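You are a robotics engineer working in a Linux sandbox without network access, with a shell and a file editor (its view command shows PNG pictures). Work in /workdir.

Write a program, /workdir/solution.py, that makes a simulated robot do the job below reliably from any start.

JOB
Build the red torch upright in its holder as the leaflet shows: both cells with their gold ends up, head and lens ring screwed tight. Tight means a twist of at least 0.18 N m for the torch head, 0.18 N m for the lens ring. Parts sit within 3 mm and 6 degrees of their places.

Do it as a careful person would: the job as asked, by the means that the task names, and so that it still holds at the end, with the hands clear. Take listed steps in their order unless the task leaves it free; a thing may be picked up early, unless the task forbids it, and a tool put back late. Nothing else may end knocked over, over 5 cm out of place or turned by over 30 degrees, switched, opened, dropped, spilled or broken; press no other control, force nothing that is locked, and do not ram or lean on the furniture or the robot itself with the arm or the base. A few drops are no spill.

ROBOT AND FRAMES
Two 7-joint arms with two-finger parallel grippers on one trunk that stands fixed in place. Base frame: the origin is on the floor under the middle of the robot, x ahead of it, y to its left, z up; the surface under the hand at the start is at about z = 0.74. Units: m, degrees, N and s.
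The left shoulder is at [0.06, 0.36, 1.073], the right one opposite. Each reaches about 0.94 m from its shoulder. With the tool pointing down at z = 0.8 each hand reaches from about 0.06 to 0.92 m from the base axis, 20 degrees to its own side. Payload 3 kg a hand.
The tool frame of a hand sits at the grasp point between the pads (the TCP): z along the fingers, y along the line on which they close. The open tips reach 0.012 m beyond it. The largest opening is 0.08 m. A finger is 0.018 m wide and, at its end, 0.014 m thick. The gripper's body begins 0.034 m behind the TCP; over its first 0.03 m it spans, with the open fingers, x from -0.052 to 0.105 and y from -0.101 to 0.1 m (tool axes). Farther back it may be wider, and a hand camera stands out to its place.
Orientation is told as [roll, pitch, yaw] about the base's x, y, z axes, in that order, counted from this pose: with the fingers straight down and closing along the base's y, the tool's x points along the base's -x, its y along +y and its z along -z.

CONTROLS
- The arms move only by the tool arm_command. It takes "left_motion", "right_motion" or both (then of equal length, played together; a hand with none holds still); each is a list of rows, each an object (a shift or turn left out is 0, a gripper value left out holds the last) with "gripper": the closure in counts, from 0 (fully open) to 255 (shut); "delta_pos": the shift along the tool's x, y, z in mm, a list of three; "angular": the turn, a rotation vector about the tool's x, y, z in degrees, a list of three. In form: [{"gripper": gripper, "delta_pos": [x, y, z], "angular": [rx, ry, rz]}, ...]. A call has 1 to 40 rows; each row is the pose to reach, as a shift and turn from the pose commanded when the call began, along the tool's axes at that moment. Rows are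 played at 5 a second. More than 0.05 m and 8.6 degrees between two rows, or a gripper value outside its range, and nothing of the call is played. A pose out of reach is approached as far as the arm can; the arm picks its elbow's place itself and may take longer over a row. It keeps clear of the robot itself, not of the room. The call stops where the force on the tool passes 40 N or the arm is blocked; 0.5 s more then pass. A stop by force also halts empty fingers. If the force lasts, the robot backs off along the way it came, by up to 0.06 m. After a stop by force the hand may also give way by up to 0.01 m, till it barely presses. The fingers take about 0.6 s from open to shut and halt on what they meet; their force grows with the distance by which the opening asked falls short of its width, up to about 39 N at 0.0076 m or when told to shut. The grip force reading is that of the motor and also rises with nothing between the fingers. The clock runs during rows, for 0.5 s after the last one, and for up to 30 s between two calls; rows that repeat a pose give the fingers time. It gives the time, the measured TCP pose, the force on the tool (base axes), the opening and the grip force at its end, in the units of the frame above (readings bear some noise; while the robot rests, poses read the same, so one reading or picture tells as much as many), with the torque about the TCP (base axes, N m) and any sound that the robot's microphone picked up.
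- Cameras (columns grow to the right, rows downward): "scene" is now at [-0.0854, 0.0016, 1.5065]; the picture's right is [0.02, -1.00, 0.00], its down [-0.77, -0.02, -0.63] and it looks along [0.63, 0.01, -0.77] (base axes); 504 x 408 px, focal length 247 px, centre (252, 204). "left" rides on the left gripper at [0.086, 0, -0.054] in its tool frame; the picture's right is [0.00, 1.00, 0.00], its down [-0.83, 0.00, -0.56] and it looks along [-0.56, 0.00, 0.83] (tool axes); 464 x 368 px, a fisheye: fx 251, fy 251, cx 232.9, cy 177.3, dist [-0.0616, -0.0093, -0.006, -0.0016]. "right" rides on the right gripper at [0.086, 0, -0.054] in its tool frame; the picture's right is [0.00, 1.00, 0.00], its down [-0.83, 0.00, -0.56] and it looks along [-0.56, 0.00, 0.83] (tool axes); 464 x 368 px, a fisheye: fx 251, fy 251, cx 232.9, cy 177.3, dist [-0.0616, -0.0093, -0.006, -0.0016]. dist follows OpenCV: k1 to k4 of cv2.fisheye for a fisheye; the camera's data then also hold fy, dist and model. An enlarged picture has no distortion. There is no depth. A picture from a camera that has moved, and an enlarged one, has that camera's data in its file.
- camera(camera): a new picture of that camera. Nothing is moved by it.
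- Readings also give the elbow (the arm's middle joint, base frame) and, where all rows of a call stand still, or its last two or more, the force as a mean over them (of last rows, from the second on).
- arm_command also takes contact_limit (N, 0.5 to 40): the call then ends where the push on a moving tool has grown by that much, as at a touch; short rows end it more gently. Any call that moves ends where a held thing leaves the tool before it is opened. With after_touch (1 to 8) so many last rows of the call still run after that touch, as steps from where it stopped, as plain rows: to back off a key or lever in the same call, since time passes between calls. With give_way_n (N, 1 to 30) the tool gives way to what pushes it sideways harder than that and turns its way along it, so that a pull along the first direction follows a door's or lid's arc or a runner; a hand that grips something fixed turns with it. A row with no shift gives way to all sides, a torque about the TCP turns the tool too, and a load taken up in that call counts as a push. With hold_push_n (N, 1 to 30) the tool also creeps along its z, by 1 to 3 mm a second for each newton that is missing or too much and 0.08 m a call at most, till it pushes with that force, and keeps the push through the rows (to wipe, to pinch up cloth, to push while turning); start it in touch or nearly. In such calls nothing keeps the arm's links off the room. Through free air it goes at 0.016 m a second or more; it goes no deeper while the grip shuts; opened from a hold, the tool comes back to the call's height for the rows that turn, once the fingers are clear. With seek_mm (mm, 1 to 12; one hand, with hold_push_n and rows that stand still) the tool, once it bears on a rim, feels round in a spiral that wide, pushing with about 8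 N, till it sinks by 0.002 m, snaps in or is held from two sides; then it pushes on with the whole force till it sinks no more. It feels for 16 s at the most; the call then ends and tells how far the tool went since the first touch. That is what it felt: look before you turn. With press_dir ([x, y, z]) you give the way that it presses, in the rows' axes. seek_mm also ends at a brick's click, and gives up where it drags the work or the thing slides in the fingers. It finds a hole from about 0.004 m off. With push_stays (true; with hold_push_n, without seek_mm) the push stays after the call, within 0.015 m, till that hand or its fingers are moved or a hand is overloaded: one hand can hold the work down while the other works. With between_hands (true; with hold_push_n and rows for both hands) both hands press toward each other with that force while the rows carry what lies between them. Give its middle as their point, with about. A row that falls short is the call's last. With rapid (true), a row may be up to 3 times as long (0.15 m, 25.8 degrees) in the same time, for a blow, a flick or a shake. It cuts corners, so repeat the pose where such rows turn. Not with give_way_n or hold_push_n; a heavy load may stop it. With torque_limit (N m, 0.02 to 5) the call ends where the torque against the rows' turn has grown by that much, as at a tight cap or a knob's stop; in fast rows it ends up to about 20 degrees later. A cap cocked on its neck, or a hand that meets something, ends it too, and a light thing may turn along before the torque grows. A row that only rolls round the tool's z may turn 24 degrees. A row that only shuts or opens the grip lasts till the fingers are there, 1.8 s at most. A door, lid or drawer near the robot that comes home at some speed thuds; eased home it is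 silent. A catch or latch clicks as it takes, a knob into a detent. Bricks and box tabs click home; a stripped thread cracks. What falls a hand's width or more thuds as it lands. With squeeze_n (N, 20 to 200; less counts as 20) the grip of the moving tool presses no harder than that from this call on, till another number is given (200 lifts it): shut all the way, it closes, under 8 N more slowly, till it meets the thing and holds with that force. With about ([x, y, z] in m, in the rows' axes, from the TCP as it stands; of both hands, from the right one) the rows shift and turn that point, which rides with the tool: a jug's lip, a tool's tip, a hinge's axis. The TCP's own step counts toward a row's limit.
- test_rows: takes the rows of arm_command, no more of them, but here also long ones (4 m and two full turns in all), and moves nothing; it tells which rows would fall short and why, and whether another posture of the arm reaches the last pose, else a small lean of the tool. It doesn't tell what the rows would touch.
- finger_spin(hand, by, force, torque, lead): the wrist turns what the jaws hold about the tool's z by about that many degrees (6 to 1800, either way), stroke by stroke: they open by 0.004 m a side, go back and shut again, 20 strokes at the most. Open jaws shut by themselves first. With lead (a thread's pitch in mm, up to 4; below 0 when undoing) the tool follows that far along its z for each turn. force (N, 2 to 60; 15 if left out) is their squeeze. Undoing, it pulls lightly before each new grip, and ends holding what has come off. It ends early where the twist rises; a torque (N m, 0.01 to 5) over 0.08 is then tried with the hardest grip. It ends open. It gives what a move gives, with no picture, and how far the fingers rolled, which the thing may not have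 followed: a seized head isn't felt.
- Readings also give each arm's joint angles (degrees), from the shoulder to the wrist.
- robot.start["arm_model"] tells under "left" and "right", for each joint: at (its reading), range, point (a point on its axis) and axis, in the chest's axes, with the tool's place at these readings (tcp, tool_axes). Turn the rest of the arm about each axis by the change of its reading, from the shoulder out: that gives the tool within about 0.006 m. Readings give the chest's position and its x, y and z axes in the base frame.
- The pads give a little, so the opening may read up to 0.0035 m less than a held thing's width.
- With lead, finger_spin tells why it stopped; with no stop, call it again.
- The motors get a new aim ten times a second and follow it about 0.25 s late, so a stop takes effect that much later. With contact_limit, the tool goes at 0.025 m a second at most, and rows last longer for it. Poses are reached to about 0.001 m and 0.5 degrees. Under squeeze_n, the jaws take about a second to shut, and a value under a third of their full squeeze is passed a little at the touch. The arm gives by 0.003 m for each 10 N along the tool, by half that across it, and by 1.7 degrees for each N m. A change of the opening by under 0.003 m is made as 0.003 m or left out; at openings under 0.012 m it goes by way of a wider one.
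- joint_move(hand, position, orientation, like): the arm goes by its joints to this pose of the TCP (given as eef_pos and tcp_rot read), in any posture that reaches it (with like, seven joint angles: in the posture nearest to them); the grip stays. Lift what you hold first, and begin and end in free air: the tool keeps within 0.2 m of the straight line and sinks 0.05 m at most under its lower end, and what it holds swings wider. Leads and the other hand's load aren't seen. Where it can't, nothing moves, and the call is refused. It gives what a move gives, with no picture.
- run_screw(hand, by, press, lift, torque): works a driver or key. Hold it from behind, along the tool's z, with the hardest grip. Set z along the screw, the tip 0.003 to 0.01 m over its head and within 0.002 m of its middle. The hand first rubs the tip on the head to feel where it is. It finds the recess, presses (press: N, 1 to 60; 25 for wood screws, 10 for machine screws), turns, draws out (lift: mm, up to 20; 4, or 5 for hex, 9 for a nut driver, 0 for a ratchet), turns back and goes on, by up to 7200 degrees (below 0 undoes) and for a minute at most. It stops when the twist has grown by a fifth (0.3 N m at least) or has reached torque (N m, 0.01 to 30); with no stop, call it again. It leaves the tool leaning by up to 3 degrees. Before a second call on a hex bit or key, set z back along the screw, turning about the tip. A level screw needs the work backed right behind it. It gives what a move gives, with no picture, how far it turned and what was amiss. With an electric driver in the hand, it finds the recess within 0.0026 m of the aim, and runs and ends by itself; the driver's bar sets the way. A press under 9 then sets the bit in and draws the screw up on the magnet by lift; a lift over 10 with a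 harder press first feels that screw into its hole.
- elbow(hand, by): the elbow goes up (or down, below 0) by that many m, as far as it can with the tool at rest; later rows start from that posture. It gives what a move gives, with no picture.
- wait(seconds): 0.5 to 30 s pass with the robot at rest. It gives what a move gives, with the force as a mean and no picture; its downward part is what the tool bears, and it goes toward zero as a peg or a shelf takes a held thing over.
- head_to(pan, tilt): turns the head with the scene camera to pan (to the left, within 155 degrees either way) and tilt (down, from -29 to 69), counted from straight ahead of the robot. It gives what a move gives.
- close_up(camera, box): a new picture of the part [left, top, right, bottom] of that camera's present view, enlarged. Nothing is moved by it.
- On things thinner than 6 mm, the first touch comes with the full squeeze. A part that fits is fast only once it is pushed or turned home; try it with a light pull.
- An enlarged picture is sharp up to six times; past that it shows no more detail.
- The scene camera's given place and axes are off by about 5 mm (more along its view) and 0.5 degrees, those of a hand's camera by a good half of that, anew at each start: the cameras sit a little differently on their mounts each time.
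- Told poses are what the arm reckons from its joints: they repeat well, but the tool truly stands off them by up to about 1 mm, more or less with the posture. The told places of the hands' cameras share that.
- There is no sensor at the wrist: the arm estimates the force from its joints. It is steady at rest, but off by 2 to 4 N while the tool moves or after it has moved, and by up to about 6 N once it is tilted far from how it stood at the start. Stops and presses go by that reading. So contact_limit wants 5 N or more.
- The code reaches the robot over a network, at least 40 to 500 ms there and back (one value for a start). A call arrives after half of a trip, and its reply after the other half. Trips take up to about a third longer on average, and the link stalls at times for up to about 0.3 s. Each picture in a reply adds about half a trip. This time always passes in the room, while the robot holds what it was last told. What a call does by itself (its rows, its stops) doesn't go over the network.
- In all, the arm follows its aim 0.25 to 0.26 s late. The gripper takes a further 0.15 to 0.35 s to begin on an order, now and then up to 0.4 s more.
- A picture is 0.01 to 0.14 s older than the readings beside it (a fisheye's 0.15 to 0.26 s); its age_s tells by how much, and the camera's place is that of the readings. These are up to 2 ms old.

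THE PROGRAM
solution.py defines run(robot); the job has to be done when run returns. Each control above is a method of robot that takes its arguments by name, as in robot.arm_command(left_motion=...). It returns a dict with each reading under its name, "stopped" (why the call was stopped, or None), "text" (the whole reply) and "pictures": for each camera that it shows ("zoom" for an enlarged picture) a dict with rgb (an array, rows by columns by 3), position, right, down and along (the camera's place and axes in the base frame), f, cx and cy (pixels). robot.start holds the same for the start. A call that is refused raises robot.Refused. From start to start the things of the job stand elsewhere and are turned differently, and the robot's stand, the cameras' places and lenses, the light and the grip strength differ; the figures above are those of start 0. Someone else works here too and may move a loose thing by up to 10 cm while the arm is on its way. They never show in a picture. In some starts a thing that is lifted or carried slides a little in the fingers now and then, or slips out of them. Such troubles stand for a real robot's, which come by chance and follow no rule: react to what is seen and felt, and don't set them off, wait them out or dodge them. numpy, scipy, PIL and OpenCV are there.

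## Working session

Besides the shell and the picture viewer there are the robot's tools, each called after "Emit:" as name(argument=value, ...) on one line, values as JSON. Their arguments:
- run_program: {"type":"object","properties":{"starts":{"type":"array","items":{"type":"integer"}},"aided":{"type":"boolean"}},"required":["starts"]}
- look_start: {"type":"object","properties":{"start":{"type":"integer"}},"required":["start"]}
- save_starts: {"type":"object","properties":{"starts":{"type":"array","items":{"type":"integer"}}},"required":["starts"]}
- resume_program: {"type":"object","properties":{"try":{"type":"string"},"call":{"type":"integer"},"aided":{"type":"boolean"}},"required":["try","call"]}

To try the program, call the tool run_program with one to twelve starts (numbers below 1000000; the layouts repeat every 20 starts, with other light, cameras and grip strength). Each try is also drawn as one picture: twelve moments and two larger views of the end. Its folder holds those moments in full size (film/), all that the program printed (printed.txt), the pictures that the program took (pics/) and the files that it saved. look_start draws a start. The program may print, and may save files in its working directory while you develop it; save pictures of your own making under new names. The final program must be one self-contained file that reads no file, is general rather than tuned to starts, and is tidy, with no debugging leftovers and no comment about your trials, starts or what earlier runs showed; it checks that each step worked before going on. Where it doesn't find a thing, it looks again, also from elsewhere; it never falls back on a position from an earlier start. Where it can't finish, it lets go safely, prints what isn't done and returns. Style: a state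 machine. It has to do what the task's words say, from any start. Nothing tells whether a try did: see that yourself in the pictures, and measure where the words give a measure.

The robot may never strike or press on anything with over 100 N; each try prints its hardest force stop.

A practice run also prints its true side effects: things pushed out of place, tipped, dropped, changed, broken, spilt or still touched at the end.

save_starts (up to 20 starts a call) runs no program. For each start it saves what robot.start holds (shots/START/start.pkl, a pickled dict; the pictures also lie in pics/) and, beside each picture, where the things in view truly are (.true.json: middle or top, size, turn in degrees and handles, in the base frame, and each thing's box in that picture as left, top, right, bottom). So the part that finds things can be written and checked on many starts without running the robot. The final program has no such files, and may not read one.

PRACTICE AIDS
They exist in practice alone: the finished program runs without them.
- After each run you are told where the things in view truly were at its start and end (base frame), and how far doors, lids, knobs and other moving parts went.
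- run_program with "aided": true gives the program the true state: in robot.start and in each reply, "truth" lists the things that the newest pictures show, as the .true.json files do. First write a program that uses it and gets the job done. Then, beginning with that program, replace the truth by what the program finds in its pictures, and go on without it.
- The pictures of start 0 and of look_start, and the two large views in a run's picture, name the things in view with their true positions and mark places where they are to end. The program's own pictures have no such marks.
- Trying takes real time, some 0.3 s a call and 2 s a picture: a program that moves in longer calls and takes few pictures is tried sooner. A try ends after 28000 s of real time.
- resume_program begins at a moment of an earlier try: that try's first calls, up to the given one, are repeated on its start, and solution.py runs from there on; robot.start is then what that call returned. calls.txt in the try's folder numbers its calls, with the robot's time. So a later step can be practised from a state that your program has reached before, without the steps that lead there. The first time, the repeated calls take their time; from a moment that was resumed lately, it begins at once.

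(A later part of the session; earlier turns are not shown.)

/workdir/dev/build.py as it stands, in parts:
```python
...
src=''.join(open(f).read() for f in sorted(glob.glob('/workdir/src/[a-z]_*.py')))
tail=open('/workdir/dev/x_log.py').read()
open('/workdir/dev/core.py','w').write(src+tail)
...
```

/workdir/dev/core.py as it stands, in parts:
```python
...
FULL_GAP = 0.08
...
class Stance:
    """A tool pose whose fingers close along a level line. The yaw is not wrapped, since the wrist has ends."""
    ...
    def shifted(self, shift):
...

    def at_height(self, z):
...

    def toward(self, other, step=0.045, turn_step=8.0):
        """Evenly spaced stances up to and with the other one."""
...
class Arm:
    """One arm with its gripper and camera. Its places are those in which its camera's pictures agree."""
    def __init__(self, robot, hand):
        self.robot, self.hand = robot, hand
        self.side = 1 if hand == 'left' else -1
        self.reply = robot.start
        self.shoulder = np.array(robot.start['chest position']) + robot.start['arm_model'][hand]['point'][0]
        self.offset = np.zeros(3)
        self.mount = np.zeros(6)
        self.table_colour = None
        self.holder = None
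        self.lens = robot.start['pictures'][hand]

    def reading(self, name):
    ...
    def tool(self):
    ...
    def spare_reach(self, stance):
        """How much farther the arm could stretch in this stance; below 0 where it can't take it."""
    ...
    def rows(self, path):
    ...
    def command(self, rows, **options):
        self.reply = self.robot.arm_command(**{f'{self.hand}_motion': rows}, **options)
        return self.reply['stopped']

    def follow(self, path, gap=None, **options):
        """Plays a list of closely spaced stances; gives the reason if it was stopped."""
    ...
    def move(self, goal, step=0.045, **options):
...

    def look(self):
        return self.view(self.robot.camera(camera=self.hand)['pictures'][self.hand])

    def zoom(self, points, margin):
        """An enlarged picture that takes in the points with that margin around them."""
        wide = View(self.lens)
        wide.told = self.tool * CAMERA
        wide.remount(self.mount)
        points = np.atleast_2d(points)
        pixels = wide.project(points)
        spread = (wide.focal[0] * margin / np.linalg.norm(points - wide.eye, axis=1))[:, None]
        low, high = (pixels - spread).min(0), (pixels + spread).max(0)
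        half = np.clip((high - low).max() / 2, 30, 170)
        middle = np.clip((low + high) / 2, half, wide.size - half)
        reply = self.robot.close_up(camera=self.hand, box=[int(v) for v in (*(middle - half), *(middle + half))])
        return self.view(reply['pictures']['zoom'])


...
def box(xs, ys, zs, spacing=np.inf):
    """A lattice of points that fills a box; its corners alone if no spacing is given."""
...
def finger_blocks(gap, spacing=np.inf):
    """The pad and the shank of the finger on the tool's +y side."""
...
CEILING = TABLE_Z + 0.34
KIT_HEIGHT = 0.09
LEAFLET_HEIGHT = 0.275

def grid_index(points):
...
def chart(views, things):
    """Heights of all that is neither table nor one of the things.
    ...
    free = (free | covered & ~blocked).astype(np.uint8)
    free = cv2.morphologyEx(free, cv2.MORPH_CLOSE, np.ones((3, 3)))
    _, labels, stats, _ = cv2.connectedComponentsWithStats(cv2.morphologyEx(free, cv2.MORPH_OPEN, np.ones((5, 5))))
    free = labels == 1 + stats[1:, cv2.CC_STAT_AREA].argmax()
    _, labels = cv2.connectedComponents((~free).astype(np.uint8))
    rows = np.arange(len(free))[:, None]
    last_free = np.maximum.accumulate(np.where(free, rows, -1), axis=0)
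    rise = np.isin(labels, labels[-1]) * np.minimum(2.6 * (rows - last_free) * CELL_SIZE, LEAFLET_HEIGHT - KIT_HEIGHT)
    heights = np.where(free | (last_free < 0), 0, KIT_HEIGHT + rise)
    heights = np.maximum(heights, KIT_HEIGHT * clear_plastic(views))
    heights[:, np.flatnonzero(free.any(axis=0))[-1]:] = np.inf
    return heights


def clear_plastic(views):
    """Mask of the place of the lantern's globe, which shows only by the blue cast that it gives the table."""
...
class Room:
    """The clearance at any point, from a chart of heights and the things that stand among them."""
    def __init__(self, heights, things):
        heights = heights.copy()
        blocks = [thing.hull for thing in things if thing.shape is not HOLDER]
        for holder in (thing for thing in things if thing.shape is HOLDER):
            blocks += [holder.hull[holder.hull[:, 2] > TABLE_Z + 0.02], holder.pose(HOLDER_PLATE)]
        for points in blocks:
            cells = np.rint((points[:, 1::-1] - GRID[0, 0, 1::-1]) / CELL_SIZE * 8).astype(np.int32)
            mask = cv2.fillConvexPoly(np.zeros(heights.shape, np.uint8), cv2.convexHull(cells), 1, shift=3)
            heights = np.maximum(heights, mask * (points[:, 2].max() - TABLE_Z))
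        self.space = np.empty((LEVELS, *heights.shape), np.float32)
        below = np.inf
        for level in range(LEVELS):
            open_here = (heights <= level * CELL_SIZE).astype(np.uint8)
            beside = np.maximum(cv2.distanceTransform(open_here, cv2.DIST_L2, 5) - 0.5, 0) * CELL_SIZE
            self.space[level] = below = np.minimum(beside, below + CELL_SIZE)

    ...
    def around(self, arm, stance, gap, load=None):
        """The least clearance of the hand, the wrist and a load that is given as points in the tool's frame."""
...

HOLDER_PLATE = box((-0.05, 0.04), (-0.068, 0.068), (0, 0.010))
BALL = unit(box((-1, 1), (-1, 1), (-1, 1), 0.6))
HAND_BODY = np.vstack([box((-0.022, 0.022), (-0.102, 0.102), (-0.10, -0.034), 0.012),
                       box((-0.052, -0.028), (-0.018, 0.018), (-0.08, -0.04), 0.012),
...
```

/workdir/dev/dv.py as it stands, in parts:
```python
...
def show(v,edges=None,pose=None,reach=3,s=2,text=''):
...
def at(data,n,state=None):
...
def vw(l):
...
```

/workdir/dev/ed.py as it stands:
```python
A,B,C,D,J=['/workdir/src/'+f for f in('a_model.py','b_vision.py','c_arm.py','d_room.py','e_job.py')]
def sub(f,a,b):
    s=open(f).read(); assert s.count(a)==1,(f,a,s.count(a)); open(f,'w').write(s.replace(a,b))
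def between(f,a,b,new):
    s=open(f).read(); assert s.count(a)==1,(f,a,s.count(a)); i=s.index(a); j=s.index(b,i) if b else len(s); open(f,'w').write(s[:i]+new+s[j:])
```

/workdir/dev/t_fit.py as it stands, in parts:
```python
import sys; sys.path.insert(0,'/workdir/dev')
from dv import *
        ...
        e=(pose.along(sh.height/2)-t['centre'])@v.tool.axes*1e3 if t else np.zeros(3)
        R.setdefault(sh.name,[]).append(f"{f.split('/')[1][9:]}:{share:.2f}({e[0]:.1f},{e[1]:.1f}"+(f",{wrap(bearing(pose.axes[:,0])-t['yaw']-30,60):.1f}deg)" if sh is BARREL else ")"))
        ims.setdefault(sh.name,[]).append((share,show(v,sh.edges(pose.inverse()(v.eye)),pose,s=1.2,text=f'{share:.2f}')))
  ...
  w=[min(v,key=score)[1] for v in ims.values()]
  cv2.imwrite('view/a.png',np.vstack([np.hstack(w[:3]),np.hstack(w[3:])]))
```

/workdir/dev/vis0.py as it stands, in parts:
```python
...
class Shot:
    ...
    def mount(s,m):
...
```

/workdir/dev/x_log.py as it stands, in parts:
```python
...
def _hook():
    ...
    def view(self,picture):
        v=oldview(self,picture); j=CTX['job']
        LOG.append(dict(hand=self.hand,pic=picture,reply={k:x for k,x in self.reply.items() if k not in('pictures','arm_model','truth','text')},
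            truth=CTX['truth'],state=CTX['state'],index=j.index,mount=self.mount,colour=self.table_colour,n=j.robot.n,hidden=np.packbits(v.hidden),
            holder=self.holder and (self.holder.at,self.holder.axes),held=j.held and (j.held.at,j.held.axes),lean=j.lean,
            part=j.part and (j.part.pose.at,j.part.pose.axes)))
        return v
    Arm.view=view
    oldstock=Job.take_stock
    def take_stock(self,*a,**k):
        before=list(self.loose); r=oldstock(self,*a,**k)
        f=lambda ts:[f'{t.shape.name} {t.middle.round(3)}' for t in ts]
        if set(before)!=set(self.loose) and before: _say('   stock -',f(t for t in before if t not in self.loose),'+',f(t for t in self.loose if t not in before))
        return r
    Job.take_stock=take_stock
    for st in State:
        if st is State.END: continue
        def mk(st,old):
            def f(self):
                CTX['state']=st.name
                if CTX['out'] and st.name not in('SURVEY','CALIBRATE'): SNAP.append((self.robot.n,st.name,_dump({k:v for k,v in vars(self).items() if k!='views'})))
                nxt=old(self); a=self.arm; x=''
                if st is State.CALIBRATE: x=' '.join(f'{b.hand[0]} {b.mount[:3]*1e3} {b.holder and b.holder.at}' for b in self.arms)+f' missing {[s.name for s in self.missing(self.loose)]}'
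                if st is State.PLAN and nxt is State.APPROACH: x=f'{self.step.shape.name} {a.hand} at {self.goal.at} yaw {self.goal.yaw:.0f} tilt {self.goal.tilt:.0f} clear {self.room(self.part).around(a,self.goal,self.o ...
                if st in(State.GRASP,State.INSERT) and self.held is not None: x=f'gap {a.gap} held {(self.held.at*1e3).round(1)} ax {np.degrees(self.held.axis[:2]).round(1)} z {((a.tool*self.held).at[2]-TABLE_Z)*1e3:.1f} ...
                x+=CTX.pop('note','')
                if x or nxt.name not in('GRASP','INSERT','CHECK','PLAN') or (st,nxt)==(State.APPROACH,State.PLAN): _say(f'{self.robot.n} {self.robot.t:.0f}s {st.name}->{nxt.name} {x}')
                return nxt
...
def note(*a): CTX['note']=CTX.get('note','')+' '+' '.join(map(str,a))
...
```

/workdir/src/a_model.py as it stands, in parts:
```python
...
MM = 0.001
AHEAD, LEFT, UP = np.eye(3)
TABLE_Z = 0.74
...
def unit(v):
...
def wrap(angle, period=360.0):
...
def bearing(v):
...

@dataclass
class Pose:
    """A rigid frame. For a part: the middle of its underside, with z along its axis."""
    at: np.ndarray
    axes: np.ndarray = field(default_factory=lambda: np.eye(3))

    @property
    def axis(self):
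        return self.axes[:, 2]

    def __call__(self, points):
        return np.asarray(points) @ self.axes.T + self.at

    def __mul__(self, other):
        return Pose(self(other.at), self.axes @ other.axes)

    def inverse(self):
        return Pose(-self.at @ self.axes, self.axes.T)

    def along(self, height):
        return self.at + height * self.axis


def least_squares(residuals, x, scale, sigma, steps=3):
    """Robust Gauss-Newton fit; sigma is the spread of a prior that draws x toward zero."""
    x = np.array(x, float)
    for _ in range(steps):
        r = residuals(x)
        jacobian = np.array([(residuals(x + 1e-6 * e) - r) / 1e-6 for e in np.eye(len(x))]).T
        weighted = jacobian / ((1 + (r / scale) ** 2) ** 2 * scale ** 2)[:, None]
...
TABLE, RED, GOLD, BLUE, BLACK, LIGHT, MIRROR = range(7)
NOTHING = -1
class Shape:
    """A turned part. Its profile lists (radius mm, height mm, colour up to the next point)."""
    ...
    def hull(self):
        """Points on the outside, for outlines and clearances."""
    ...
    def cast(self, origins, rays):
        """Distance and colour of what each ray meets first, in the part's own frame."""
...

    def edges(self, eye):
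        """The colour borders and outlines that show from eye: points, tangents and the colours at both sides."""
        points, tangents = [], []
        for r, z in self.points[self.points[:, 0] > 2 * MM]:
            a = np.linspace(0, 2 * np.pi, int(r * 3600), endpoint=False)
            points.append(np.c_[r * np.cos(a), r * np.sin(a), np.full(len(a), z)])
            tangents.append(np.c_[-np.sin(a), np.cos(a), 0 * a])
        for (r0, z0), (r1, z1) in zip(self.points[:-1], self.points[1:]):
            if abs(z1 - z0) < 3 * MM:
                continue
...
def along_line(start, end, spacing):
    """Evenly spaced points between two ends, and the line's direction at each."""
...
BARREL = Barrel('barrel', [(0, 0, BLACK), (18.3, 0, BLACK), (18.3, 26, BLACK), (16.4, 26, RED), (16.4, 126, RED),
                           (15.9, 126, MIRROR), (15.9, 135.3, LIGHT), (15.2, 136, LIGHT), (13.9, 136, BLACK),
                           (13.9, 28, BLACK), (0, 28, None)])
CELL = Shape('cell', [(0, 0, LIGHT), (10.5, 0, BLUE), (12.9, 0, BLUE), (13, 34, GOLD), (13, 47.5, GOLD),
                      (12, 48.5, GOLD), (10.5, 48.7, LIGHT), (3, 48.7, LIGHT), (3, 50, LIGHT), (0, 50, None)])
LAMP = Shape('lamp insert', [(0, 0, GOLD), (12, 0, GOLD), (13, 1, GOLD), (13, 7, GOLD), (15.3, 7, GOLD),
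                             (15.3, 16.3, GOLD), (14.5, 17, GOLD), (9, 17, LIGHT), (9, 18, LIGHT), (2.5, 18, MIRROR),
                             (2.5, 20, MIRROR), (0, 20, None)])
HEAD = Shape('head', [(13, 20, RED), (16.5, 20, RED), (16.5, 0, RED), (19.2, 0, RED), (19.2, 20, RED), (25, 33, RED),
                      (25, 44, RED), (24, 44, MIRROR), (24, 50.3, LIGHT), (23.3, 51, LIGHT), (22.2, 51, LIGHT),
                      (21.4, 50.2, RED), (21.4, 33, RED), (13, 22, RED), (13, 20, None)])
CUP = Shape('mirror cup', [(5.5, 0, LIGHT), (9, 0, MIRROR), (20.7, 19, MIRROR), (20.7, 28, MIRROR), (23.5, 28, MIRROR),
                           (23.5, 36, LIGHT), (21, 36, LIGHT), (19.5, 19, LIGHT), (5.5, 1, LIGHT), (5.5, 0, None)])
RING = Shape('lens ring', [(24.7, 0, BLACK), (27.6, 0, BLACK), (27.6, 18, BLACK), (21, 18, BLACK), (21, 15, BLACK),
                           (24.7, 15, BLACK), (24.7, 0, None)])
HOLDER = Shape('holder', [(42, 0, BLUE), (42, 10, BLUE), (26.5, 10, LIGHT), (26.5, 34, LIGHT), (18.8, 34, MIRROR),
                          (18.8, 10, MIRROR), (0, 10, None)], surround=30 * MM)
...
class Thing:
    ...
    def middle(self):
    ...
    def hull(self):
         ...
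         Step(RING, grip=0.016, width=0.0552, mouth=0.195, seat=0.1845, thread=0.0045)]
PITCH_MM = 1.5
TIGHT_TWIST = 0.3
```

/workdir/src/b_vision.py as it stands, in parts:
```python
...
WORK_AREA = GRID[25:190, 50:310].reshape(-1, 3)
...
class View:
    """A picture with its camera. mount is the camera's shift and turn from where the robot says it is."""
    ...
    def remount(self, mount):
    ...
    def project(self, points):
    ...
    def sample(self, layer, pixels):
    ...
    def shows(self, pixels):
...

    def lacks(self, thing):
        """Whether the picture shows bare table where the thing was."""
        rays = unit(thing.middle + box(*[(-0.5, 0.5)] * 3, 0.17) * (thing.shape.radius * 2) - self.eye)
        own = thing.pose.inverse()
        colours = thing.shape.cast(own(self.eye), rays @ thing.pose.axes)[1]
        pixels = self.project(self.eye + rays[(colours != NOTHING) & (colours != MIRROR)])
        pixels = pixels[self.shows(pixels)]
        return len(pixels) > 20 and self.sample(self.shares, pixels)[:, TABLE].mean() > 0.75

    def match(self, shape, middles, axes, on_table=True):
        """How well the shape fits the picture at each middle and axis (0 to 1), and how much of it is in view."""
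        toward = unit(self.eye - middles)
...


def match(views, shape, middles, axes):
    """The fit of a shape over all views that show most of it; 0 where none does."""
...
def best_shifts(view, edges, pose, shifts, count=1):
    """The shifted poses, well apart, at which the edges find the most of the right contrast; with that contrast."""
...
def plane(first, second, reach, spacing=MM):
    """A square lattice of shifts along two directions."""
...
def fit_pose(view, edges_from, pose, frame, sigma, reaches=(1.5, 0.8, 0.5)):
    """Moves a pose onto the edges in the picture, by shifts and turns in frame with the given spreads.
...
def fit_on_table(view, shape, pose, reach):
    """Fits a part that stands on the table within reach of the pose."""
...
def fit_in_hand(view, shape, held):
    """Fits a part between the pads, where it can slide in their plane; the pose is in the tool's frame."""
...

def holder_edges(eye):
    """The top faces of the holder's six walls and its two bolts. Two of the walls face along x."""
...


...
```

```bash
cd /workdir
python3 - <<'E'
import sys; sys.path.insert(0,'dev')
from ed import *
# model
sub(A,"""(15.2, 136, LIGHT), (13.9, 136, BLACK),
                           (13.9, 28, BLACK), (0, 28, None)])""","""(15.2, 136, LIGHT), (14.3, 136, LIGHT),
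                           (13.6, 135.3, BLACK), (13.6, 28, BLACK), (0, 28, None)])""")
between(A,"RING = Shape(","HOLDER = Shape","""RING = Shape('lens ring', [(0, 14, BLACK), (24.7, 14, BLACK), (24.7, 0, BLACK), (27.6, 0, BLACK), (27.6, 18, BLACK),
                           (21, 18, BLACK), (21, 16, BLACK), (0, 16, None)])
""")
sub(A,'''    def edges(self, eye):
        """The colour borders and outlines that show from eye: points, tangents and the colours at both sides."""
        points, tangents = [], []''','''    def edges(self, eye):
        """The colour borders and outlines that show from eye."""
        points, tangents = [], []''')
# vision
between(B,"    def lacks(self, thing):","    def match(self, shape",'''    def lacks(self, thing):
        """Whether the picture shows bare table where the thing was."""
        rays = unit(thing.middle + box(*[(-1, 1)] * 3, 0.34) * thing.shape.radius - self.eye)
        colours = thing.shape.cast(thing.pose.inverse()(self.eye), rays @ thing.pose.axes)[1]
        pixels = self.project(self.eye + rays[(colours != NOTHING) & (colours != MIRROR)])
        pixels = pixels[self.shows(pixels)]
        return len(pixels) > 20 and self.sample(self.shares, pixels)[:, TABLE].mean() > 0.75

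''')
sub(B,"def holder_edges(eye):",'''def fit_in_torch(view, step, pose):
    """Fits a part that is near its place in the torch, by those of its edges that lie above the mouth."""
    def edges_from(eye):
        edges = step.shape.edges(eye)
        return edges[edges.points[:, 2] > step.shows_from]

    top = Pose(pose.along(step.shape.height))
    sigma = np.array([2 * MM, 2 * MM, 3 * MM, 0.03, 0.03, 1e-4])
    edges = edges_from(pose.inverse()(view.eye))
    starts = [best_shifts(view, edges, Pose(pose.at + rise * UP), plane(AHEAD, LEFT, 4 * MM))[0]
              for rise in np.arange(0, 13 * MM, 2 * MM)]
    return max((fit_pose(view, edges_from, start, top, sigma) for start in (pose, max(starts, key=score)[1])),
               key=score)


def holder_edges(eye):''')
between(A,"@dataclass\nclass Step:","PITCH_MM",'''@dataclass
class Step:
    """One step of the leaflet. Heights in the torch are those of the part's underside, above the table."""
    shape: Shape
    grip: float                 # the grasp point's height on the part
    width: float                # the opening that holds it
    mouth: float                # where it meets what has been built so far
    seat: float                 # where it comes to rest
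    thread: float = 0.0         # how far screwing takes it on from there
    shows_from: float = -1.0    # the height on the part from which it stays in sight

    @property
    def home(self):
        return self.seat - self.thread

    @property
    def sunk(self):
        """Whether it goes into the mouth, where the fingers can't follow."""
        return not self.thread and self.shape is not BARREL


STEPS = [Step(BARREL, grip=0.122, width=0.0325, mouth=0.034, seat=0.010, shows_from=0.1),
         Step(CELL, grip=0.043, width=0.0255, mouth=0.146, seat=0.038),
         Step(CELL, grip=0.043, width=0.0255, mouth=0.146, seat=0.088),
         Step(LAMP, grip=0.019, width=0.030, mouth=0.146, seat=0.139, shows_from=0.006),
         Step(HEAD, grip=0.041, width=0.0495, mouth=0.159, seat=0.1405, thread=0.0045, shows_from=0.03),
         Step(CUP, grip=0.036, width=0.0467, mouth=0.187, seat=0.159, shows_from=0.03),
         Step(RING, grip=0.016, width=0.0552, mouth=0.195, seat=0.1845, thread=0.0045)]
''')
# arm
sub(C,"        self.holder = None\n","        self.holder = None\n        self.settled = True\n")
sub(C,"""        self.reply = self.robot.arm_command(**{f'{self.hand}_motion': rows}, **options)
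""","""        self.reply, self.settled = self.robot.arm_command(**{f'{self.hand}_motion': rows}, **options), False
""")
sub(C,"""    def look(self):
""","""    def settle(self):
        \"\"\"Lets the arm come to rest, since a picture is older than the readings beside it.\"\"\"
        if not self.settled:
            self.reply, self.settled = self.robot.wait(seconds=0.5), True

    def look(self):
        self.settle()
""")
sub(C,"        wide = View(self.lens)\n","        self.settle()\n        wide = View(self.lens)\n")
# room
sub(D,"    heights = np.where(free | (last_free < 0), 0, KIT_HEIGHT + rise)\n    heights = np.maximum(heights, KIT_HEIGHT * clear_plastic(views))\n",
"    heights = np.select([clear_plastic(views), free, last_free < 0], [KIT_HEIGHT, 0, -TABLE_Z], KIT_HEIGHT + rise)\n")
sub(D,"            heights = np.maximum(heights, mask * (points[:, 2].max() - TABLE_Z))","            heights = np.maximum(heights, mask * (points[:, 2].max() - TABLE_Z))")
sub(D,"""

HOLDER_PLATE =""",'''
    def route(self, arm, start, goal, gap, load=None):
        """Stances that lead to the goal over all that is in the way, like a string drawn tight."""
        line = [start] + start.toward(goal, 0.03)
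        heights = np.array([stance.at[2] for stance in line])
        for i, stance in enumerate(line):
            underside = np.inf if load is None else stance.pose(load)[:, 2].min()
            heights[i] += max(0, TABLE_Z + MARGIN - underside)
            while heights[i] < CEILING and self.around(arm, stance.at_height(heights[i]), gap, load) < MARGIN:
                heights[i] += 5 * MM
        for _ in range(len(line) ** 2):
            heights[1:-1] = np.maximum(heights[1:-1], (heights[:-2] + heights[2:]) / 2)
        line = [stance.at_height(z) for stance, z in zip(line, heights)]
        path = start.toward(line[0], 0.02) + line[:1] if heights[0] > start.at[2] else []
        for here, there in zip(line, line[1:]):
            path += here.toward(there)
        return path + (line[-1:] + line[-1].toward(goal, 0.02) if heights[-1] > goal.at[2] + 1e-6 else [])


HOLDER_PLATE =''')
sub(D,"KIT_HEIGHT = 0.09\n","MARGIN = 0.018\nKIT_HEIGHT = 0.09\n")
E
cat > src/e_job.py <<'E'


# ---------------------------------------------------------------------------------------------
# The job
# ---------------------------------------------------------------------------------------------

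TRIES_PER_STEP = 10
SQUEEZE = 30
TOUCH = 7
LOST = 'left the tool'


class State(Enum):
    SURVEY = auto()
    CALIBRATE = auto()
    SEARCH = auto()
    PLAN = auto()
    APPROACH = auto()
    GRASP = auto()
    CARRY = auto()
    INSERT = auto()
    SCREW = auto()
    CHECK = auto()
    FINISH = auto()
    GIVE_UP = auto()
    END = auto()


class Job:
    """The state machine. Each state is the method of its name and gives the next state."""

    def __init__(self, robot):
        self.robot = robot
        self.arms = [Arm(robot, 'left'), Arm(robot, 'right')]
        self.arm = self.arms[0]
        self.views = []             # wide views from the survey
        self.holder = None
        self.chart = None
        self.loose = []             # the parts that are known to be on the table
        self.index = 0              # the step in hand
        self.tries = 0
        self.lean = np.zeros(3)     # the top of the torch, off the holder's axis
        self.part = None
        self.goal = None            # where the hand is to take the part
        self.held = None            # the part in the tool's frame
        self.first_fit = None       # the same as the camera saw it right after the grasp
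        self.tight = False
        self.trouble = ''

    def run(self, state=State.SURVEY):
        while state is not State.END:
            try:
                state = getattr(self, state.name.lower())()
            except self.robot.Refused as refusal:
                self.trouble = f'the robot refused a call: {refusal}'
                state = State.END if state is State.GIVE_UP else State.GIVE_UP

    # -- What is known ------------------------------------------------------------------------

    @property
    def step(self):
        return STEPS[self.index]

    @property
    def opening(self):
        return self.step.width + 0.013

    def torch_axis(self, arm, height):
        """The point of the torch's axis at a height above the table, in that arm's reckoning."""
        return arm.holder.along(height) + self.lean

    def built(self):
        holder = self.arm.holder or self.holder
        return [Thing(HOLDER, holder)] + [Thing(step.shape, Pose(holder.along(step.home) + self.lean))
                                          for step in STEPS[:self.index]]

    def room(self, without=None):
        return Room(self.chart, self.built() + [thing for thing in self.loose if thing is not without])

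    def missing(self):
        """The shapes that are still to be built in and whose places are not known."""
        shapes = [step.shape for step in STEPS[self.index:]]
        for thing in self.loose:
            shapes.remove(thing.shape)
        return shapes

    def is_new(self, thing):
        return thing.shape in self.missing() and not any(map(thing.overlaps, self.built()[:1] + self.loose))

    def take_stock(self, views):
        """Finds the parts, as they were laid out, from several wide views together."""
        self.loose = []
        finds = [(fit, Thing(shape, pose)) for shape in dict.fromkeys(self.missing())
                 for fit, pose in search(views, shape, WORK_AREA, [(shape.height / 2, UP)])]
        for fit, thing in sorted(finds, key=score, reverse=True):
            if fit > 0.4 and self.is_new(thing):
                self.loose.append(thing)

    def look_around(self, spots):
        """Strikes off the parts that are gone from their places, and looks closely at what may be a missing one."""
        arm = self.arm
        wide = arm.look()
        self.loose = [thing for thing in self.loose if not wide.lacks(thing)]
        spots = spots[self.chart[grid_index(spots)] == 0]
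        finds = [(fit, Thing(shape, pose)) for shape in dict.fromkeys(self.missing())
                 for fit, pose in search([wide], shape, spots, [(shape.height / 2, UP)])[:8] if fit > 0.3]
        room = self.room() if finds else None
        for fit, thing in sorted(finds, key=score, reverse=True):
            if self.is_new(thing) and room.clearance(along_line(thing.middle, wide.eye, 4 * MM)[0]) > 0:
                share, thing.pose = fit_on_table(arm.zoom(thing.hull, 0.015), thing.shape, thing.pose, 12 * MM)
                note(f'<{thing.shape.name} {thing.middle.round(3)} {fit:.2f} {share:.2f}>')
                if share > 0.5:
                    self.loose.append(thing)

    # -- Moving about -------------------------------------------------------------------------

    def travel(self, goal, gap=None, load=None):
        arm = self.arm
        return arm.follow(self.room().route(arm, arm.stance, goal, max(arm.gap, gap or 0), load), gap)

    def use(self, arm):
        """Makes this the working arm, with the other one out of its way."""
        for other in self.arms:
            if other is not arm:
                self.park(other)
        self.arm = arm

    def park(self, arm):
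        """Holds the hand out at its own side. Drawn in closer, the elbow would swing toward the wall."""
        rest = Stance(np.array([0.6, 0.34 * arm.side, 1.08]))
        if np.linalg.norm(arm.stance.at - rest.at) > 0.03:
            self.arm = arm
            self.travel(rest)

    def within_reach(self, arm, stance):
        """The stance, drawn toward the shoulder as far as needed."""
        for _ in range(30):
            if arm.spare_reach(stance) < 0.01:
                stance = stance.shifted(0.01 * unit((arm.shoulder - stance.at) * [1, 1, 0]))
        return stance

    def placing(self, arm, held, height, yaw):
        """The stance that holds the part upright on the torch's axis with its underside at that height."""
        stance = Stance(np.zeros(3), yaw, np.degrees(np.arctan2(held.axis[0], -held.axis[2])))
        return stance.shifted(self.torch_axis(arm, height) - stance.pose(held.at))

    def keyed_yaw(self, arm, held, yaw):
        """The yaw nearest to the given one at which the held part fits the holder."""
        if self.step.shape is not BARREL:
            return yaw
        flat = (self.placing(arm, held, 0, yaw).pose * held).axes[:, 0]
        return yaw + wrap(bearing(arm.holder.axes[:, 0]) - bearing(flat), 60)

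    def best_placing(self, arm, held, room, from_yaw):
        """The cost and yaw of the best way to bring the held part to the torch; None if there is none."""
        step, options = self.step, []
        ahead = bearing(arm.holder.at - arm.shoulder)
        for yaw in {round(self.keyed_yaw(arm, held, ahead + arm.side * a), 3) for a in range(-180, 91, 15)}:
            low, high = (self.placing(arm, held, h, yaw) for h in (max(step.seat, step.mouth - 0.03), step.mouth + 0.02))
            spare = min(arm.spare_reach(low), arm.spare_reach(high))
            clearance = room.around(arm, low, self.opening) if spare > 0 else 0
            if clearance > 4 * MM:
                options.append((risk(clearance, spare) + abs(yaw - from_yaw) / 600 + abs(yaw - ahead) / 900, yaw))
        return min(options, default=None)

    # -- States -------------------------------------------------------------------------------

    def survey(self):
        """Looks over the table with both hands and finds the holder."""
        self.views = [(arm, arm.view(self.robot.start['pictures'][arm.hand])) for arm in self.arms]
        for x, y, tilt in ((0.64, 0.20, 12), (0.54, 0.24, 0), (0.70, 0.26, 5)):
            paths = []
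            for arm in self.arms:
                start = arm.stance
                raised = start.at_height(max(start.at[2], 1.06))
                paths.append(start.toward(raised)
                             + raised.toward(Stance(np.array([x, y * arm.side, 1.10]), -90 * arm.side, tilt)))
            count = max(map(len, paths)) + 2
            reply = self.robot.arm_command(**{f'{arm.hand}_motion': arm.rows((path + path[-1:] * count)[:count])
                                              for arm, path in zip(self.arms, paths)})
            for arm in self.arms:
                arm.reply = reply
                self.views.append((arm, arm.look()))
            views = [view for _, view in self.views]
            found = search(views, HOLDER, WORK_AREA, [(HOLDER.height / 2, UP)])
            if found and found[0][0] > 0.45:
                self.holder = found[0][1]
                self.take_stock(views)
                if not self.missing():
                    break
        if self.holder is None:
            self.trouble = 'the holder was not found'
            return State.GIVE_UP
        self.chart = chart(views, self.built() + self.loose)
        return State.CALIBRATE

    def calibrate(self):
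        """Learns from views of the empty holder how each camera sits, and where the holder is for its arm."""
        barrels = [thing for thing in self.loose if thing.shape is BARREL] or self.built()
        for arm in sorted(self.arms, key=lambda arm: -np.linalg.norm(arm.shoulder - barrels[0].middle)):
            self.use(arm)
            room, views = self.room(), []
            ahead = bearing(self.holder.at - arm.shoulder)
            for height, yaw in ((0.3, -80), (0.11, -80), (0.11, -10), (0.11, 60), (0.25, 30), (0.14, -40), (0.14, -130)):
                stance = self.within_reach(arm, Stance(self.holder.along(height), ahead + arm.side * yaw))
                while room.around(arm, stance, FULL_GAP) < MARGIN + 5 * MM and stance.at[2] < CEILING:
                    stance = stance.shifted(0.01 * UP)
                self.travel(stance)
                views.append(arm.zoom(self.holder.along(0.02), 0.065))
                result = calibrate(views, self.holder) if len(views) > 3 else None
                if result and result[2] < 0.8:
                    arm.mount, arm.holder = result[:2]
                    note(f'res {result[2]:.2f} views {len(views)}')
                    break
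            else:
                self.trouble = f'the {arm.hand} camera could not be matched to the holder'
                return State.GIVE_UP
        for arm, view in self.views:
            view.remount(arm.mount)
        views = [view for _, view in self.views]
        self.holder = self.arm.holder
        self.take_stock(views)
        self.chart = chart(views, self.built() + self.loose)
        return State.PLAN

    def search(self):
        """Looks for the part of this step again, from one place after another."""
        self.loose = [thing for thing in self.loose if thing is not self.part]
        last = self.part.middle if self.part else self.holder.at
        self.part = None
        places = [last, self.holder.at] + [np.array([x, y, 0]) for y in (0.22, -0.25) for x in (0.55, 0.72)]
        for place in places:
            arm = self.arm if self.arm.side * place[1] > -0.12 else next(a for a in self.arms if a is not self.arm)
            self.use(arm)
            vantage = Stance(np.array([max(place[0], 0.55), place[1], 1.03]), arm.stance.yaw, 10)
            self.travel(self.within_reach(arm, vantage), FULL_GAP)
            self.look_around(WORK_AREA)
            if self.step.shape not in self.missing():
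                return State.PLAN
        if any(thing.shape is self.step.shape for thing in self.loose):
            return State.PLAN
        self.trouble = f'the {self.step.shape.name} was not found'
        return State.GIVE_UP

    def plan(self):
        """Chooses the part, the arm and the grasp that leave the most room at both ends of the way."""
        step, options = self.step, []
        self.tries += 1
        if self.tries > TRIES_PER_STEP:
            self.trouble = f'the {step.shape.name} could not be put in'
            return State.GIVE_UP
        parts = [thing for thing in self.loose if thing.shape is step.shape]
        if not parts:
            return State.SEARCH
        for part in parts:
            room = self.room(without=part)
            beside_torch = Room(self.chart, [thing for thing in self.loose if thing is not part])
            for arm in self.arms:
                if arm.side * part.middle[1] < -0.17:
                    continue
                ahead = bearing(part.middle - arm.shoulder)
                for tilt in (0, -10, 10, -20, 20, -30, 30):
                    stances = [Stance(part.pose.along(step.grip), ahead + arm.side * a, tilt)
                               for a in range(-180, 91, 10)]
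                    held = stances[0].pose.inverse() * part.pose
                    placing = self.best_placing(arm, held, beside_torch, bearing(arm.holder.at - arm.shoulder))
                    for stance in stances if placing else ():
                        spare = min(arm.spare_reach(stance), arm.spare_reach(self.hover(part, stance)))
                        clearance = room.around(arm, stance, self.opening) if spare > 0 else 0
                        if clearance > 0:
                            cost = risk(clearance, spare) + placing[0] + abs(stance.yaw - placing[1]) / 600 \
                                + (0.1 + abs(tilt) / 60) * (tilt != 0) * (2 if step.thread else 1) \
                                + 0.15 * (arm is not self.arm) + 0.3 * np.linalg.norm(part.middle - arm.shoulder)
                            options.append((cost, arm, part, stance))
        if not options:
            self.trouble = f'there is no room to take the {step.shape.name}'
            return State.GIVE_UP
        _, arm, self.part, self.goal = min(options, key=score)
        self.use(arm)
        return State.APPROACH

    def hover(self, part, stance):
        return stance.at_height(max(part.hull[:, 2].max() + 0.04, TABLE_Z + 0.08))

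    def approach(self):
        """Goes above the part and measures where it is now."""
        arm, part = self.arm, self.part
        self.travel(self.hover(part, self.goal), self.opening)
        before = set(self.loose)
        self.look_around(WORK_AREA[np.linalg.norm(WORK_AREA - part.middle, axis=1) < 0.2])
        if set(self.loose) != before:
            return State.PLAN
        share, pose = fit_on_table(arm.zoom(part.hull, 0.014), part.shape, part.pose, 20 * MM)
        note(f'share {share:.2f} moved {np.linalg.norm(pose.at - part.pose.at) * 1e3:.1f}')
        if share < 0.4:
            return State.SEARCH
        part.pose = pose
        self.goal = Stance(pose.along(self.step.grip), self.goal.yaw, self.goal.tilt)
        if self.room(without=part).around(arm, self.goal, self.opening) <= 0:
            return State.PLAN
        return State.GRASP

    def grasp(self):
        """Goes down round the part, takes it and measures how it sits between the fingers."""
        arm, part = self.arm, self.part
        above = self.hover(part, self.goal)
        lined_up = above.shifted(-0.012 * UP)
        if not arm.follow(arm.stance.toward(lined_up, 0.005) + lined_up.toward(self.goal, 0.005), contact_limit=TOUCH):
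            arm.grip(0, squeeze_n=SQUEEZE)
            if self.holds():
                view = arm.zoom(part.hull, 0.008)
                centred = view.tool.inverse() * part.pose
                centred.at[1] = 0
                sigma = np.array([2 * MM, 2 * MM, 0.01 * MM, 1e-4, 1e-4, 0.01])
                start = view.tool * centred
                share, pose = fit_pose(view, part.shape.edges, start, start, sigma, (3.0, 1.5, 0.8, 0.5))
                self.held = view.tool.inverse() * pose if share > 0.3 else centred
                self.first_fit = fit_in_hand(view, part.shape, self.held)
                self.loose.remove(part)
                return State.CARRY
            arm.grip(self.opening)
        arm.move(arm.stance.at_height(above.at[2]), 0.02)
        return State.SEARCH

    def holds(self):
        return abs(self.arm.gap - self.step.width) < 3.5 * MM and LOST not in (self.arm.reply['stopped'] or '')

    def lost(self):
        """Notes where the part left the hand. Over the torch it may have fallen into its place."""
        self.part, self.held = Thing(self.step.shape, self.arm.tool * self.held), None
        self.arm.grip(self.opening)
        over_torch = np.linalg.norm((self.part.middle - self.holder.at)[:2]) < 0.02
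        return State.CHECK if over_torch else State.SEARCH

    def carry(self):
        """Brings the part above the torch."""
        arm = self.arm
        placing = self.best_placing(arm, self.held, Room(self.chart, self.loose), arm.stance.yaw)
        if placing is None:
            self.trouble = f'the {self.step.shape.name} can not be brought to the holder'
            return State.GIVE_UP
        self.travel(self.placing(arm, self.held, self.step.mouth + 0.025, placing[1]),
                    load=self.held(self.step.shape.hull()))
        return State.INSERT if self.holds() else self.lost()

    def follow_slide(self):
        """Looks at the held part and allows for any slide since the grasp."""
        arm, shape = self.arm, self.step.shape
        view = arm.zoom((arm.tool * self.held)(shape.hull()), 0.012)
        usual, before = self.first_fit
        share, now = fit_in_hand(view, shape, before)
        note(f'slide {((now.at - before.at) * 1e3).round(1)} {np.degrees(now.axis - before.axis).round(1)} {share:.2f}')
        if share > 0.6 * usual:
            self.held = now * before.inverse() * self.held
            self.first_fit = usual, now

    def insert(self):
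        """Lowers the part into its place until it is felt or found to be there."""
        arm, step = self.arm, self.step
        for attempt in range(4):
            self.follow_slide()
            yaw = self.keyed_yaw(arm, self.held, arm.stance.yaw)
            depth = step.seat
            if step.sunk:
                tips = self.placing(arm, self.held, 0, yaw).pose(finger_blocks(0)[0])[:, 2].min() - TABLE_Z
                depth = max(depth, step.mouth + 1.5 * MM - tips)
            entry = self.placing(arm, self.held, step.mouth + 6 * MM, yaw)
            end = self.placing(arm, self.held, depth - (0 if depth > step.seat else 3 * MM), yaw)
            arm.follow(arm.stance.toward(entry, 0.005) + entry.toward(end, 0.004), contact_limit=TOUCH)
            if not self.holds():
                return self.lost()
            if (arm.tool * self.held).at[2] - TABLE_Z < depth + 2 * MM:
                note(f'z {((arm.tool * self.held).at[2] - TABLE_Z) * 1e3:.1f}')
                self.held = None
                if step.thread:
                    return State.SCREW
                arm.grip(self.opening)
                return State.CHECK
            arm.move(self.placing(arm, self.held, step.mouth + 0.015, yaw), 0.01)
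        self.trouble = f'the {step.shape.name} does not go in'
        return State.GIVE_UP

    def screw(self):
        """Turns the seated part until it is tight."""
        arm, step = self.arm, self.step
        grip = step.seat + step.grip
        if abs(arm.stance.tilt) > 1.5 or np.linalg.norm((arm.tool.at - self.torch_axis(arm, grip)) * [1, 1, 0.25]) > 1.2 * MM:
            arm.grip(self.opening)
            arm.move(arm.stance.at_height(TABLE_Z + grip + 0.045), 0.02)
            options = [Stance(self.torch_axis(a, grip), bearing(a.holder.at - a.shoulder)) for a in self.arms]
            stance, arm = max(zip(options, self.arms),
                              key=lambda o: min(o[1].spare_reach(o[0]), 0.02) + 0.005 * (o[1] is self.arm))
            self.use(arm)
            self.travel(stance.shifted(0.045 * UP), self.opening)
            arm.move(stance, 0.005, contact_limit=TOUCH)
        for _ in range(3):
            arm.reply = self.robot.finger_spin(hand=arm.hand, by=1300, torque=TIGHT_TWIST, lead=PITCH_MM)
            self.tight = 'rose to the torque' in arm.reply['text']
            if self.tight:
                break
        return State.CHECK

    def check(self):
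        """Lifts the hand off and looks whether the part sits where it should."""
        arm, step = self.arm, self.step
        outer = STEPS[0] if step.shape is CELL else step
        expected = Pose(self.torch_axis(arm, outer.home))
        top = expected.along(outer.shape.height)
        arm.move(arm.stance.at_height(max(top[2] + 0.045, arm.tool.at[2])), 0.02)
        view = arm.zoom(top - 0.005 * UP, 0.04)
        share, pose = fit_in_torch(view, outer, expected)
        off = pose.along(outer.shape.height) - top
        note(f'share {share:.2f} off {(off * 1e3).round(1)} tilt {np.degrees(pose.axis[:2]).round(1)}')
        self.index, self.tries, self.part, self.tight = self.index + 1, 0, None, False
        return State.PLAN if self.index < len(STEPS) else State.FINISH

    def finish(self):
        self.park(self.arm)
        print('The torch is built.')
        return State.END

    def give_up(self):
        print(f'Not done: {self.trouble}. Left to do: ' + ', '.join(step.shape.name for step in STEPS[self.index:]))
        return State.END


def risk(clearance, spare_reach):
    """A cost that grows steeply as the room round the hand or the reach of the arm runs out."""
    return 3 * np.exp(-clearance / (6 * MM)) + 0.6 * np.exp(-spare_reach / (15 * MM))


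def run(robot):
    Job(robot).run()
E
python3 - <<'E'
import sys; sys.path.insert(0,'/workdir/dev')
from ed import *
X='/workdir/dev/x_log.py'
sub(X,"oldstock=Job.take_stock\n    def take_stock(","oldstock=Job.look_around\n    def take_stock(")
sub(X,"Job.take_stock=take_stock","Job.look_around=take_stock")
sub(X,"self.missing(self.loose)","self.missing()")
sub(X,"""if st in(State.GRASP,State.INSERT) and self.held is not None: x=f'gap {a.gap} held {(self.held.at*1e3).round(1)} ax {np.degrees(self.held.axis[:2]).round(1)} z {((a.tool*self.held).at[2]-TABLE_Z)*1e3:.1f} share {self.first_fit[1]:.2f}'""","""if st is State.GRASP and self.held is not None: x=f'gap {a.gap} held {(self.held.at*1e3).round(1)} ax {np.degrees(self.held.axis[:2]).round(1)} share {self.first_fit[0]:.2f}'""")
sub(X,"{b.mount[:3]*1e3} ","{(b.mount[:3]*1e3).round(1)} ")
E
python3 dev/build.py x_log; python3 dev/t_fit.py 017; cat > /tmp/d1.py <<'E'
import sys; sys.path.insert(0,'/workdir/dev')
from t_fit import *
ims=[]
for s in (0,3,8):
    D=load(f'017_start{s}')
    for l in D['log']:
        if l['state']!='CHECK': continue
        v=vw(l); step=STEPS[l['index']]; outer=STEPS[0] if step.shape is CELL else step; H=Pose(*l['holder'])
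        E=Pose(H.along(outer.home)); t=time.time(); share,pose=fit_in_torch(v,outer,E)
        p=v.project(H.along(.138)+plane(AHEAD,LEFT,3*MM)); 
        nx=STEPS[min(l['index']+1,6)]; s2,p2=fit_in_torch(v,nx,Pose(H.along(nx.home)))
        print(s,l['index'],f'{share:.2f}',((pose.along(outer.shape.height)-E.along(outer.shape.height))*1e3).round(1),np.degrees(pose.axis[:2]).round(1),f'mouth {v.sample(v.image,p).max(1).mean():.2f} next {s2:.2f}',((p2.at-H.along(nx.home))*1e3).round(0))
        e=outer.shape.edges(pose.inverse()(v.eye)); 
        if s==3 and l['index']>1: ims.append(show(v,e[e.points[:,2]>outer.shows_from],pose,s=1.2))
cv2.imwrite('view/a.png',np.vstack([np.hstack(ims[:3]),np.hstack(ims[3:]+[ims[0]*0])]))
l=D['log'][3]; v=vw(l); print(search([v],RING,WORK_AREA,[(RING.height/2,UP)])[:3])
E
python3 /tmp/d1.py | cut -c1-200
```

```text
barrel 0:0.62(0.2,0.3,1.9deg) 1:0.47(3.0,0.5,-9.9deg) 1:0.39(1.7,0.2,-8.3deg) 3:0.72(-0.3,0.2,0.6deg) 4:0.52(0.8,1.9,-3.9deg) 4:0.52(1.2,1.6,-6.3deg) 6:0.37(-1.1,2.5,13.0deg) 6:0.39(-1.8,2.8,17.1deg) 8:0.71(0.7,0.3,0.2deg)
cell 0:0.98(-0.1,0.7) 0:0.97(0.2,0.3) 3:0.95(-1.0,0.6) 3:0.98(-1.4,-0.2) 8:0.98(-0.0,0.2) 8:0.96(-0.6,0.4) 8:0.98(-0.2,0.2)
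lamp insert 0:0.95(0.2,0.4) 3:0.97(0.4,0.8) 8:0.97(0.3,-0.7)
head 0:0.88(-0.9,-0.4) 3:0.76(0.7,-0.3) 8:0.86(0.2,0.4)
mirror cup 0:0.67(-1.6,-0.2) 3:1.00(-1.1,-1.5) 8:0.72(0.8,0.4)
lens ring 0:0.80(-0.5,-1.4) 3:0.79(0.9,-1.6)
0 0 0.68 [ 1.1 -0.1 -0.9] [0.2 0.5] mouth 0.15 next 0.01 [ 4.  3. 12.]
0 1 0.63 [ 0.4  0.1 -1.1] [0.1 0.4] mouth 0.36 next 0.06 [-3. -2.  3.]
0 2 0.58 [ 0.6  0.2 -0.7] [-0.1  0.4] mouth 1.36 next 0.13 [ 4. -1. -0.]
0 3 0.92 [ 0.2 -0.2 -0.3] [ 1.6 -1.2] mouth 1.21 next 0.10 [-1.  0.  0.]
0 4 0.91 [-0.   0.7 -0.9] [-0.4 -0.4] mouth 0.82 next 0.41 [-5. -2. -3.]
0 5 0.87 [-0.2 -0.4 -0.1] [0.  0.1] mouth 0.86 next 0.20 [ 1. -4. 13.]
0 6 0.87 [ 0.  -0.1 -1.1] [-0.8 -1.3] mouth 0.26 next 0.87 [ 0.  0. -1.]
3 0 0.82 [ 0.5 -0.5 -0.3] [-0.4  0.6] mouth 0.09 next 0.01 [ 4.  2. 12.]
3 1 0.84 [ 0.2  0.1 -0.4] [-0.7  0.2] mouth 0.30 next 0.07 [ 2. -1. 12.]
3 2 0.78 [ 0.3  0.2 -0.4] [-0.5 -0. ] mouth 1.26 next 0.11 [4. 1. 2.]
3 3 0.97 [ 0.1  0.1 -1.4] [0.7 0.5] mouth 1.04 next 0.04 [-0.  0. -1.]
3 4 0.95 [ 1.5  0.3 -1.1] [-0.2 -0.2] mouth 0.77 next 0.58 [-3. -7. -0.]
3 5 0.86 [ 0.9 -0.6  0.2] [ 0.2 -0.3] mouth 0.61 next 0.18 [ 2. -0. 12.]
3 6 0.88 [ 0.9 -0.3 -1.6] [ 0.7 -0.8] mouth 0.21 next 0.88 [ 1. -0. -2.]
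8 0 0.83 [ 0.3 -0.4 -0.9] [-0.7 -0.2] mouth 0.10 next 0.00 [0. 0. 0.]
8 1 0.80 [ 0.2 -0.6 -0.4] [-0.4  0.3] mouth 0.37 next 0.07 [ 2. -2. 12.]
8 2 0.75 [ 0.1 -0.5 -0.5] [-0.4  0.2] mouth 1.41 next 0.16 [-2.  4. -1.]
8 3 0.92 [-0.2 -0.   0.2] [ 0.3 -2.1] mouth 1.08 next 0.05 [ 4. -2.  6.]
8 4 0.91 [-0.3  0.8 -1.1] [ 0.8 -0.1] mouth 0.92 next 0.50 [ 3. -1. -5.]
[(np.float64(0.34008206421291226), Pose(at=array([ 0.688, -0.324,  0.74 ]), axes=array([[1., 0., 0.],
       [0., 1., 0.],
       [0., 0., 1.]]))), (np.float64(0.3021285457090685), Pose(at=array([0.516, 0.036, 0.74 ]), axes=array([[1., 0., 0.],
       [0., 1., 0.],
       [0., 0., 1.]]))), (np.float64(0.2973414554460164), Pose(at=array([ 0.452, -0.172,  0.74 ]), axes=array([[1., 0., 0.],
       [0., 1., 0.],
       [0., 0., 1.]])))]
```

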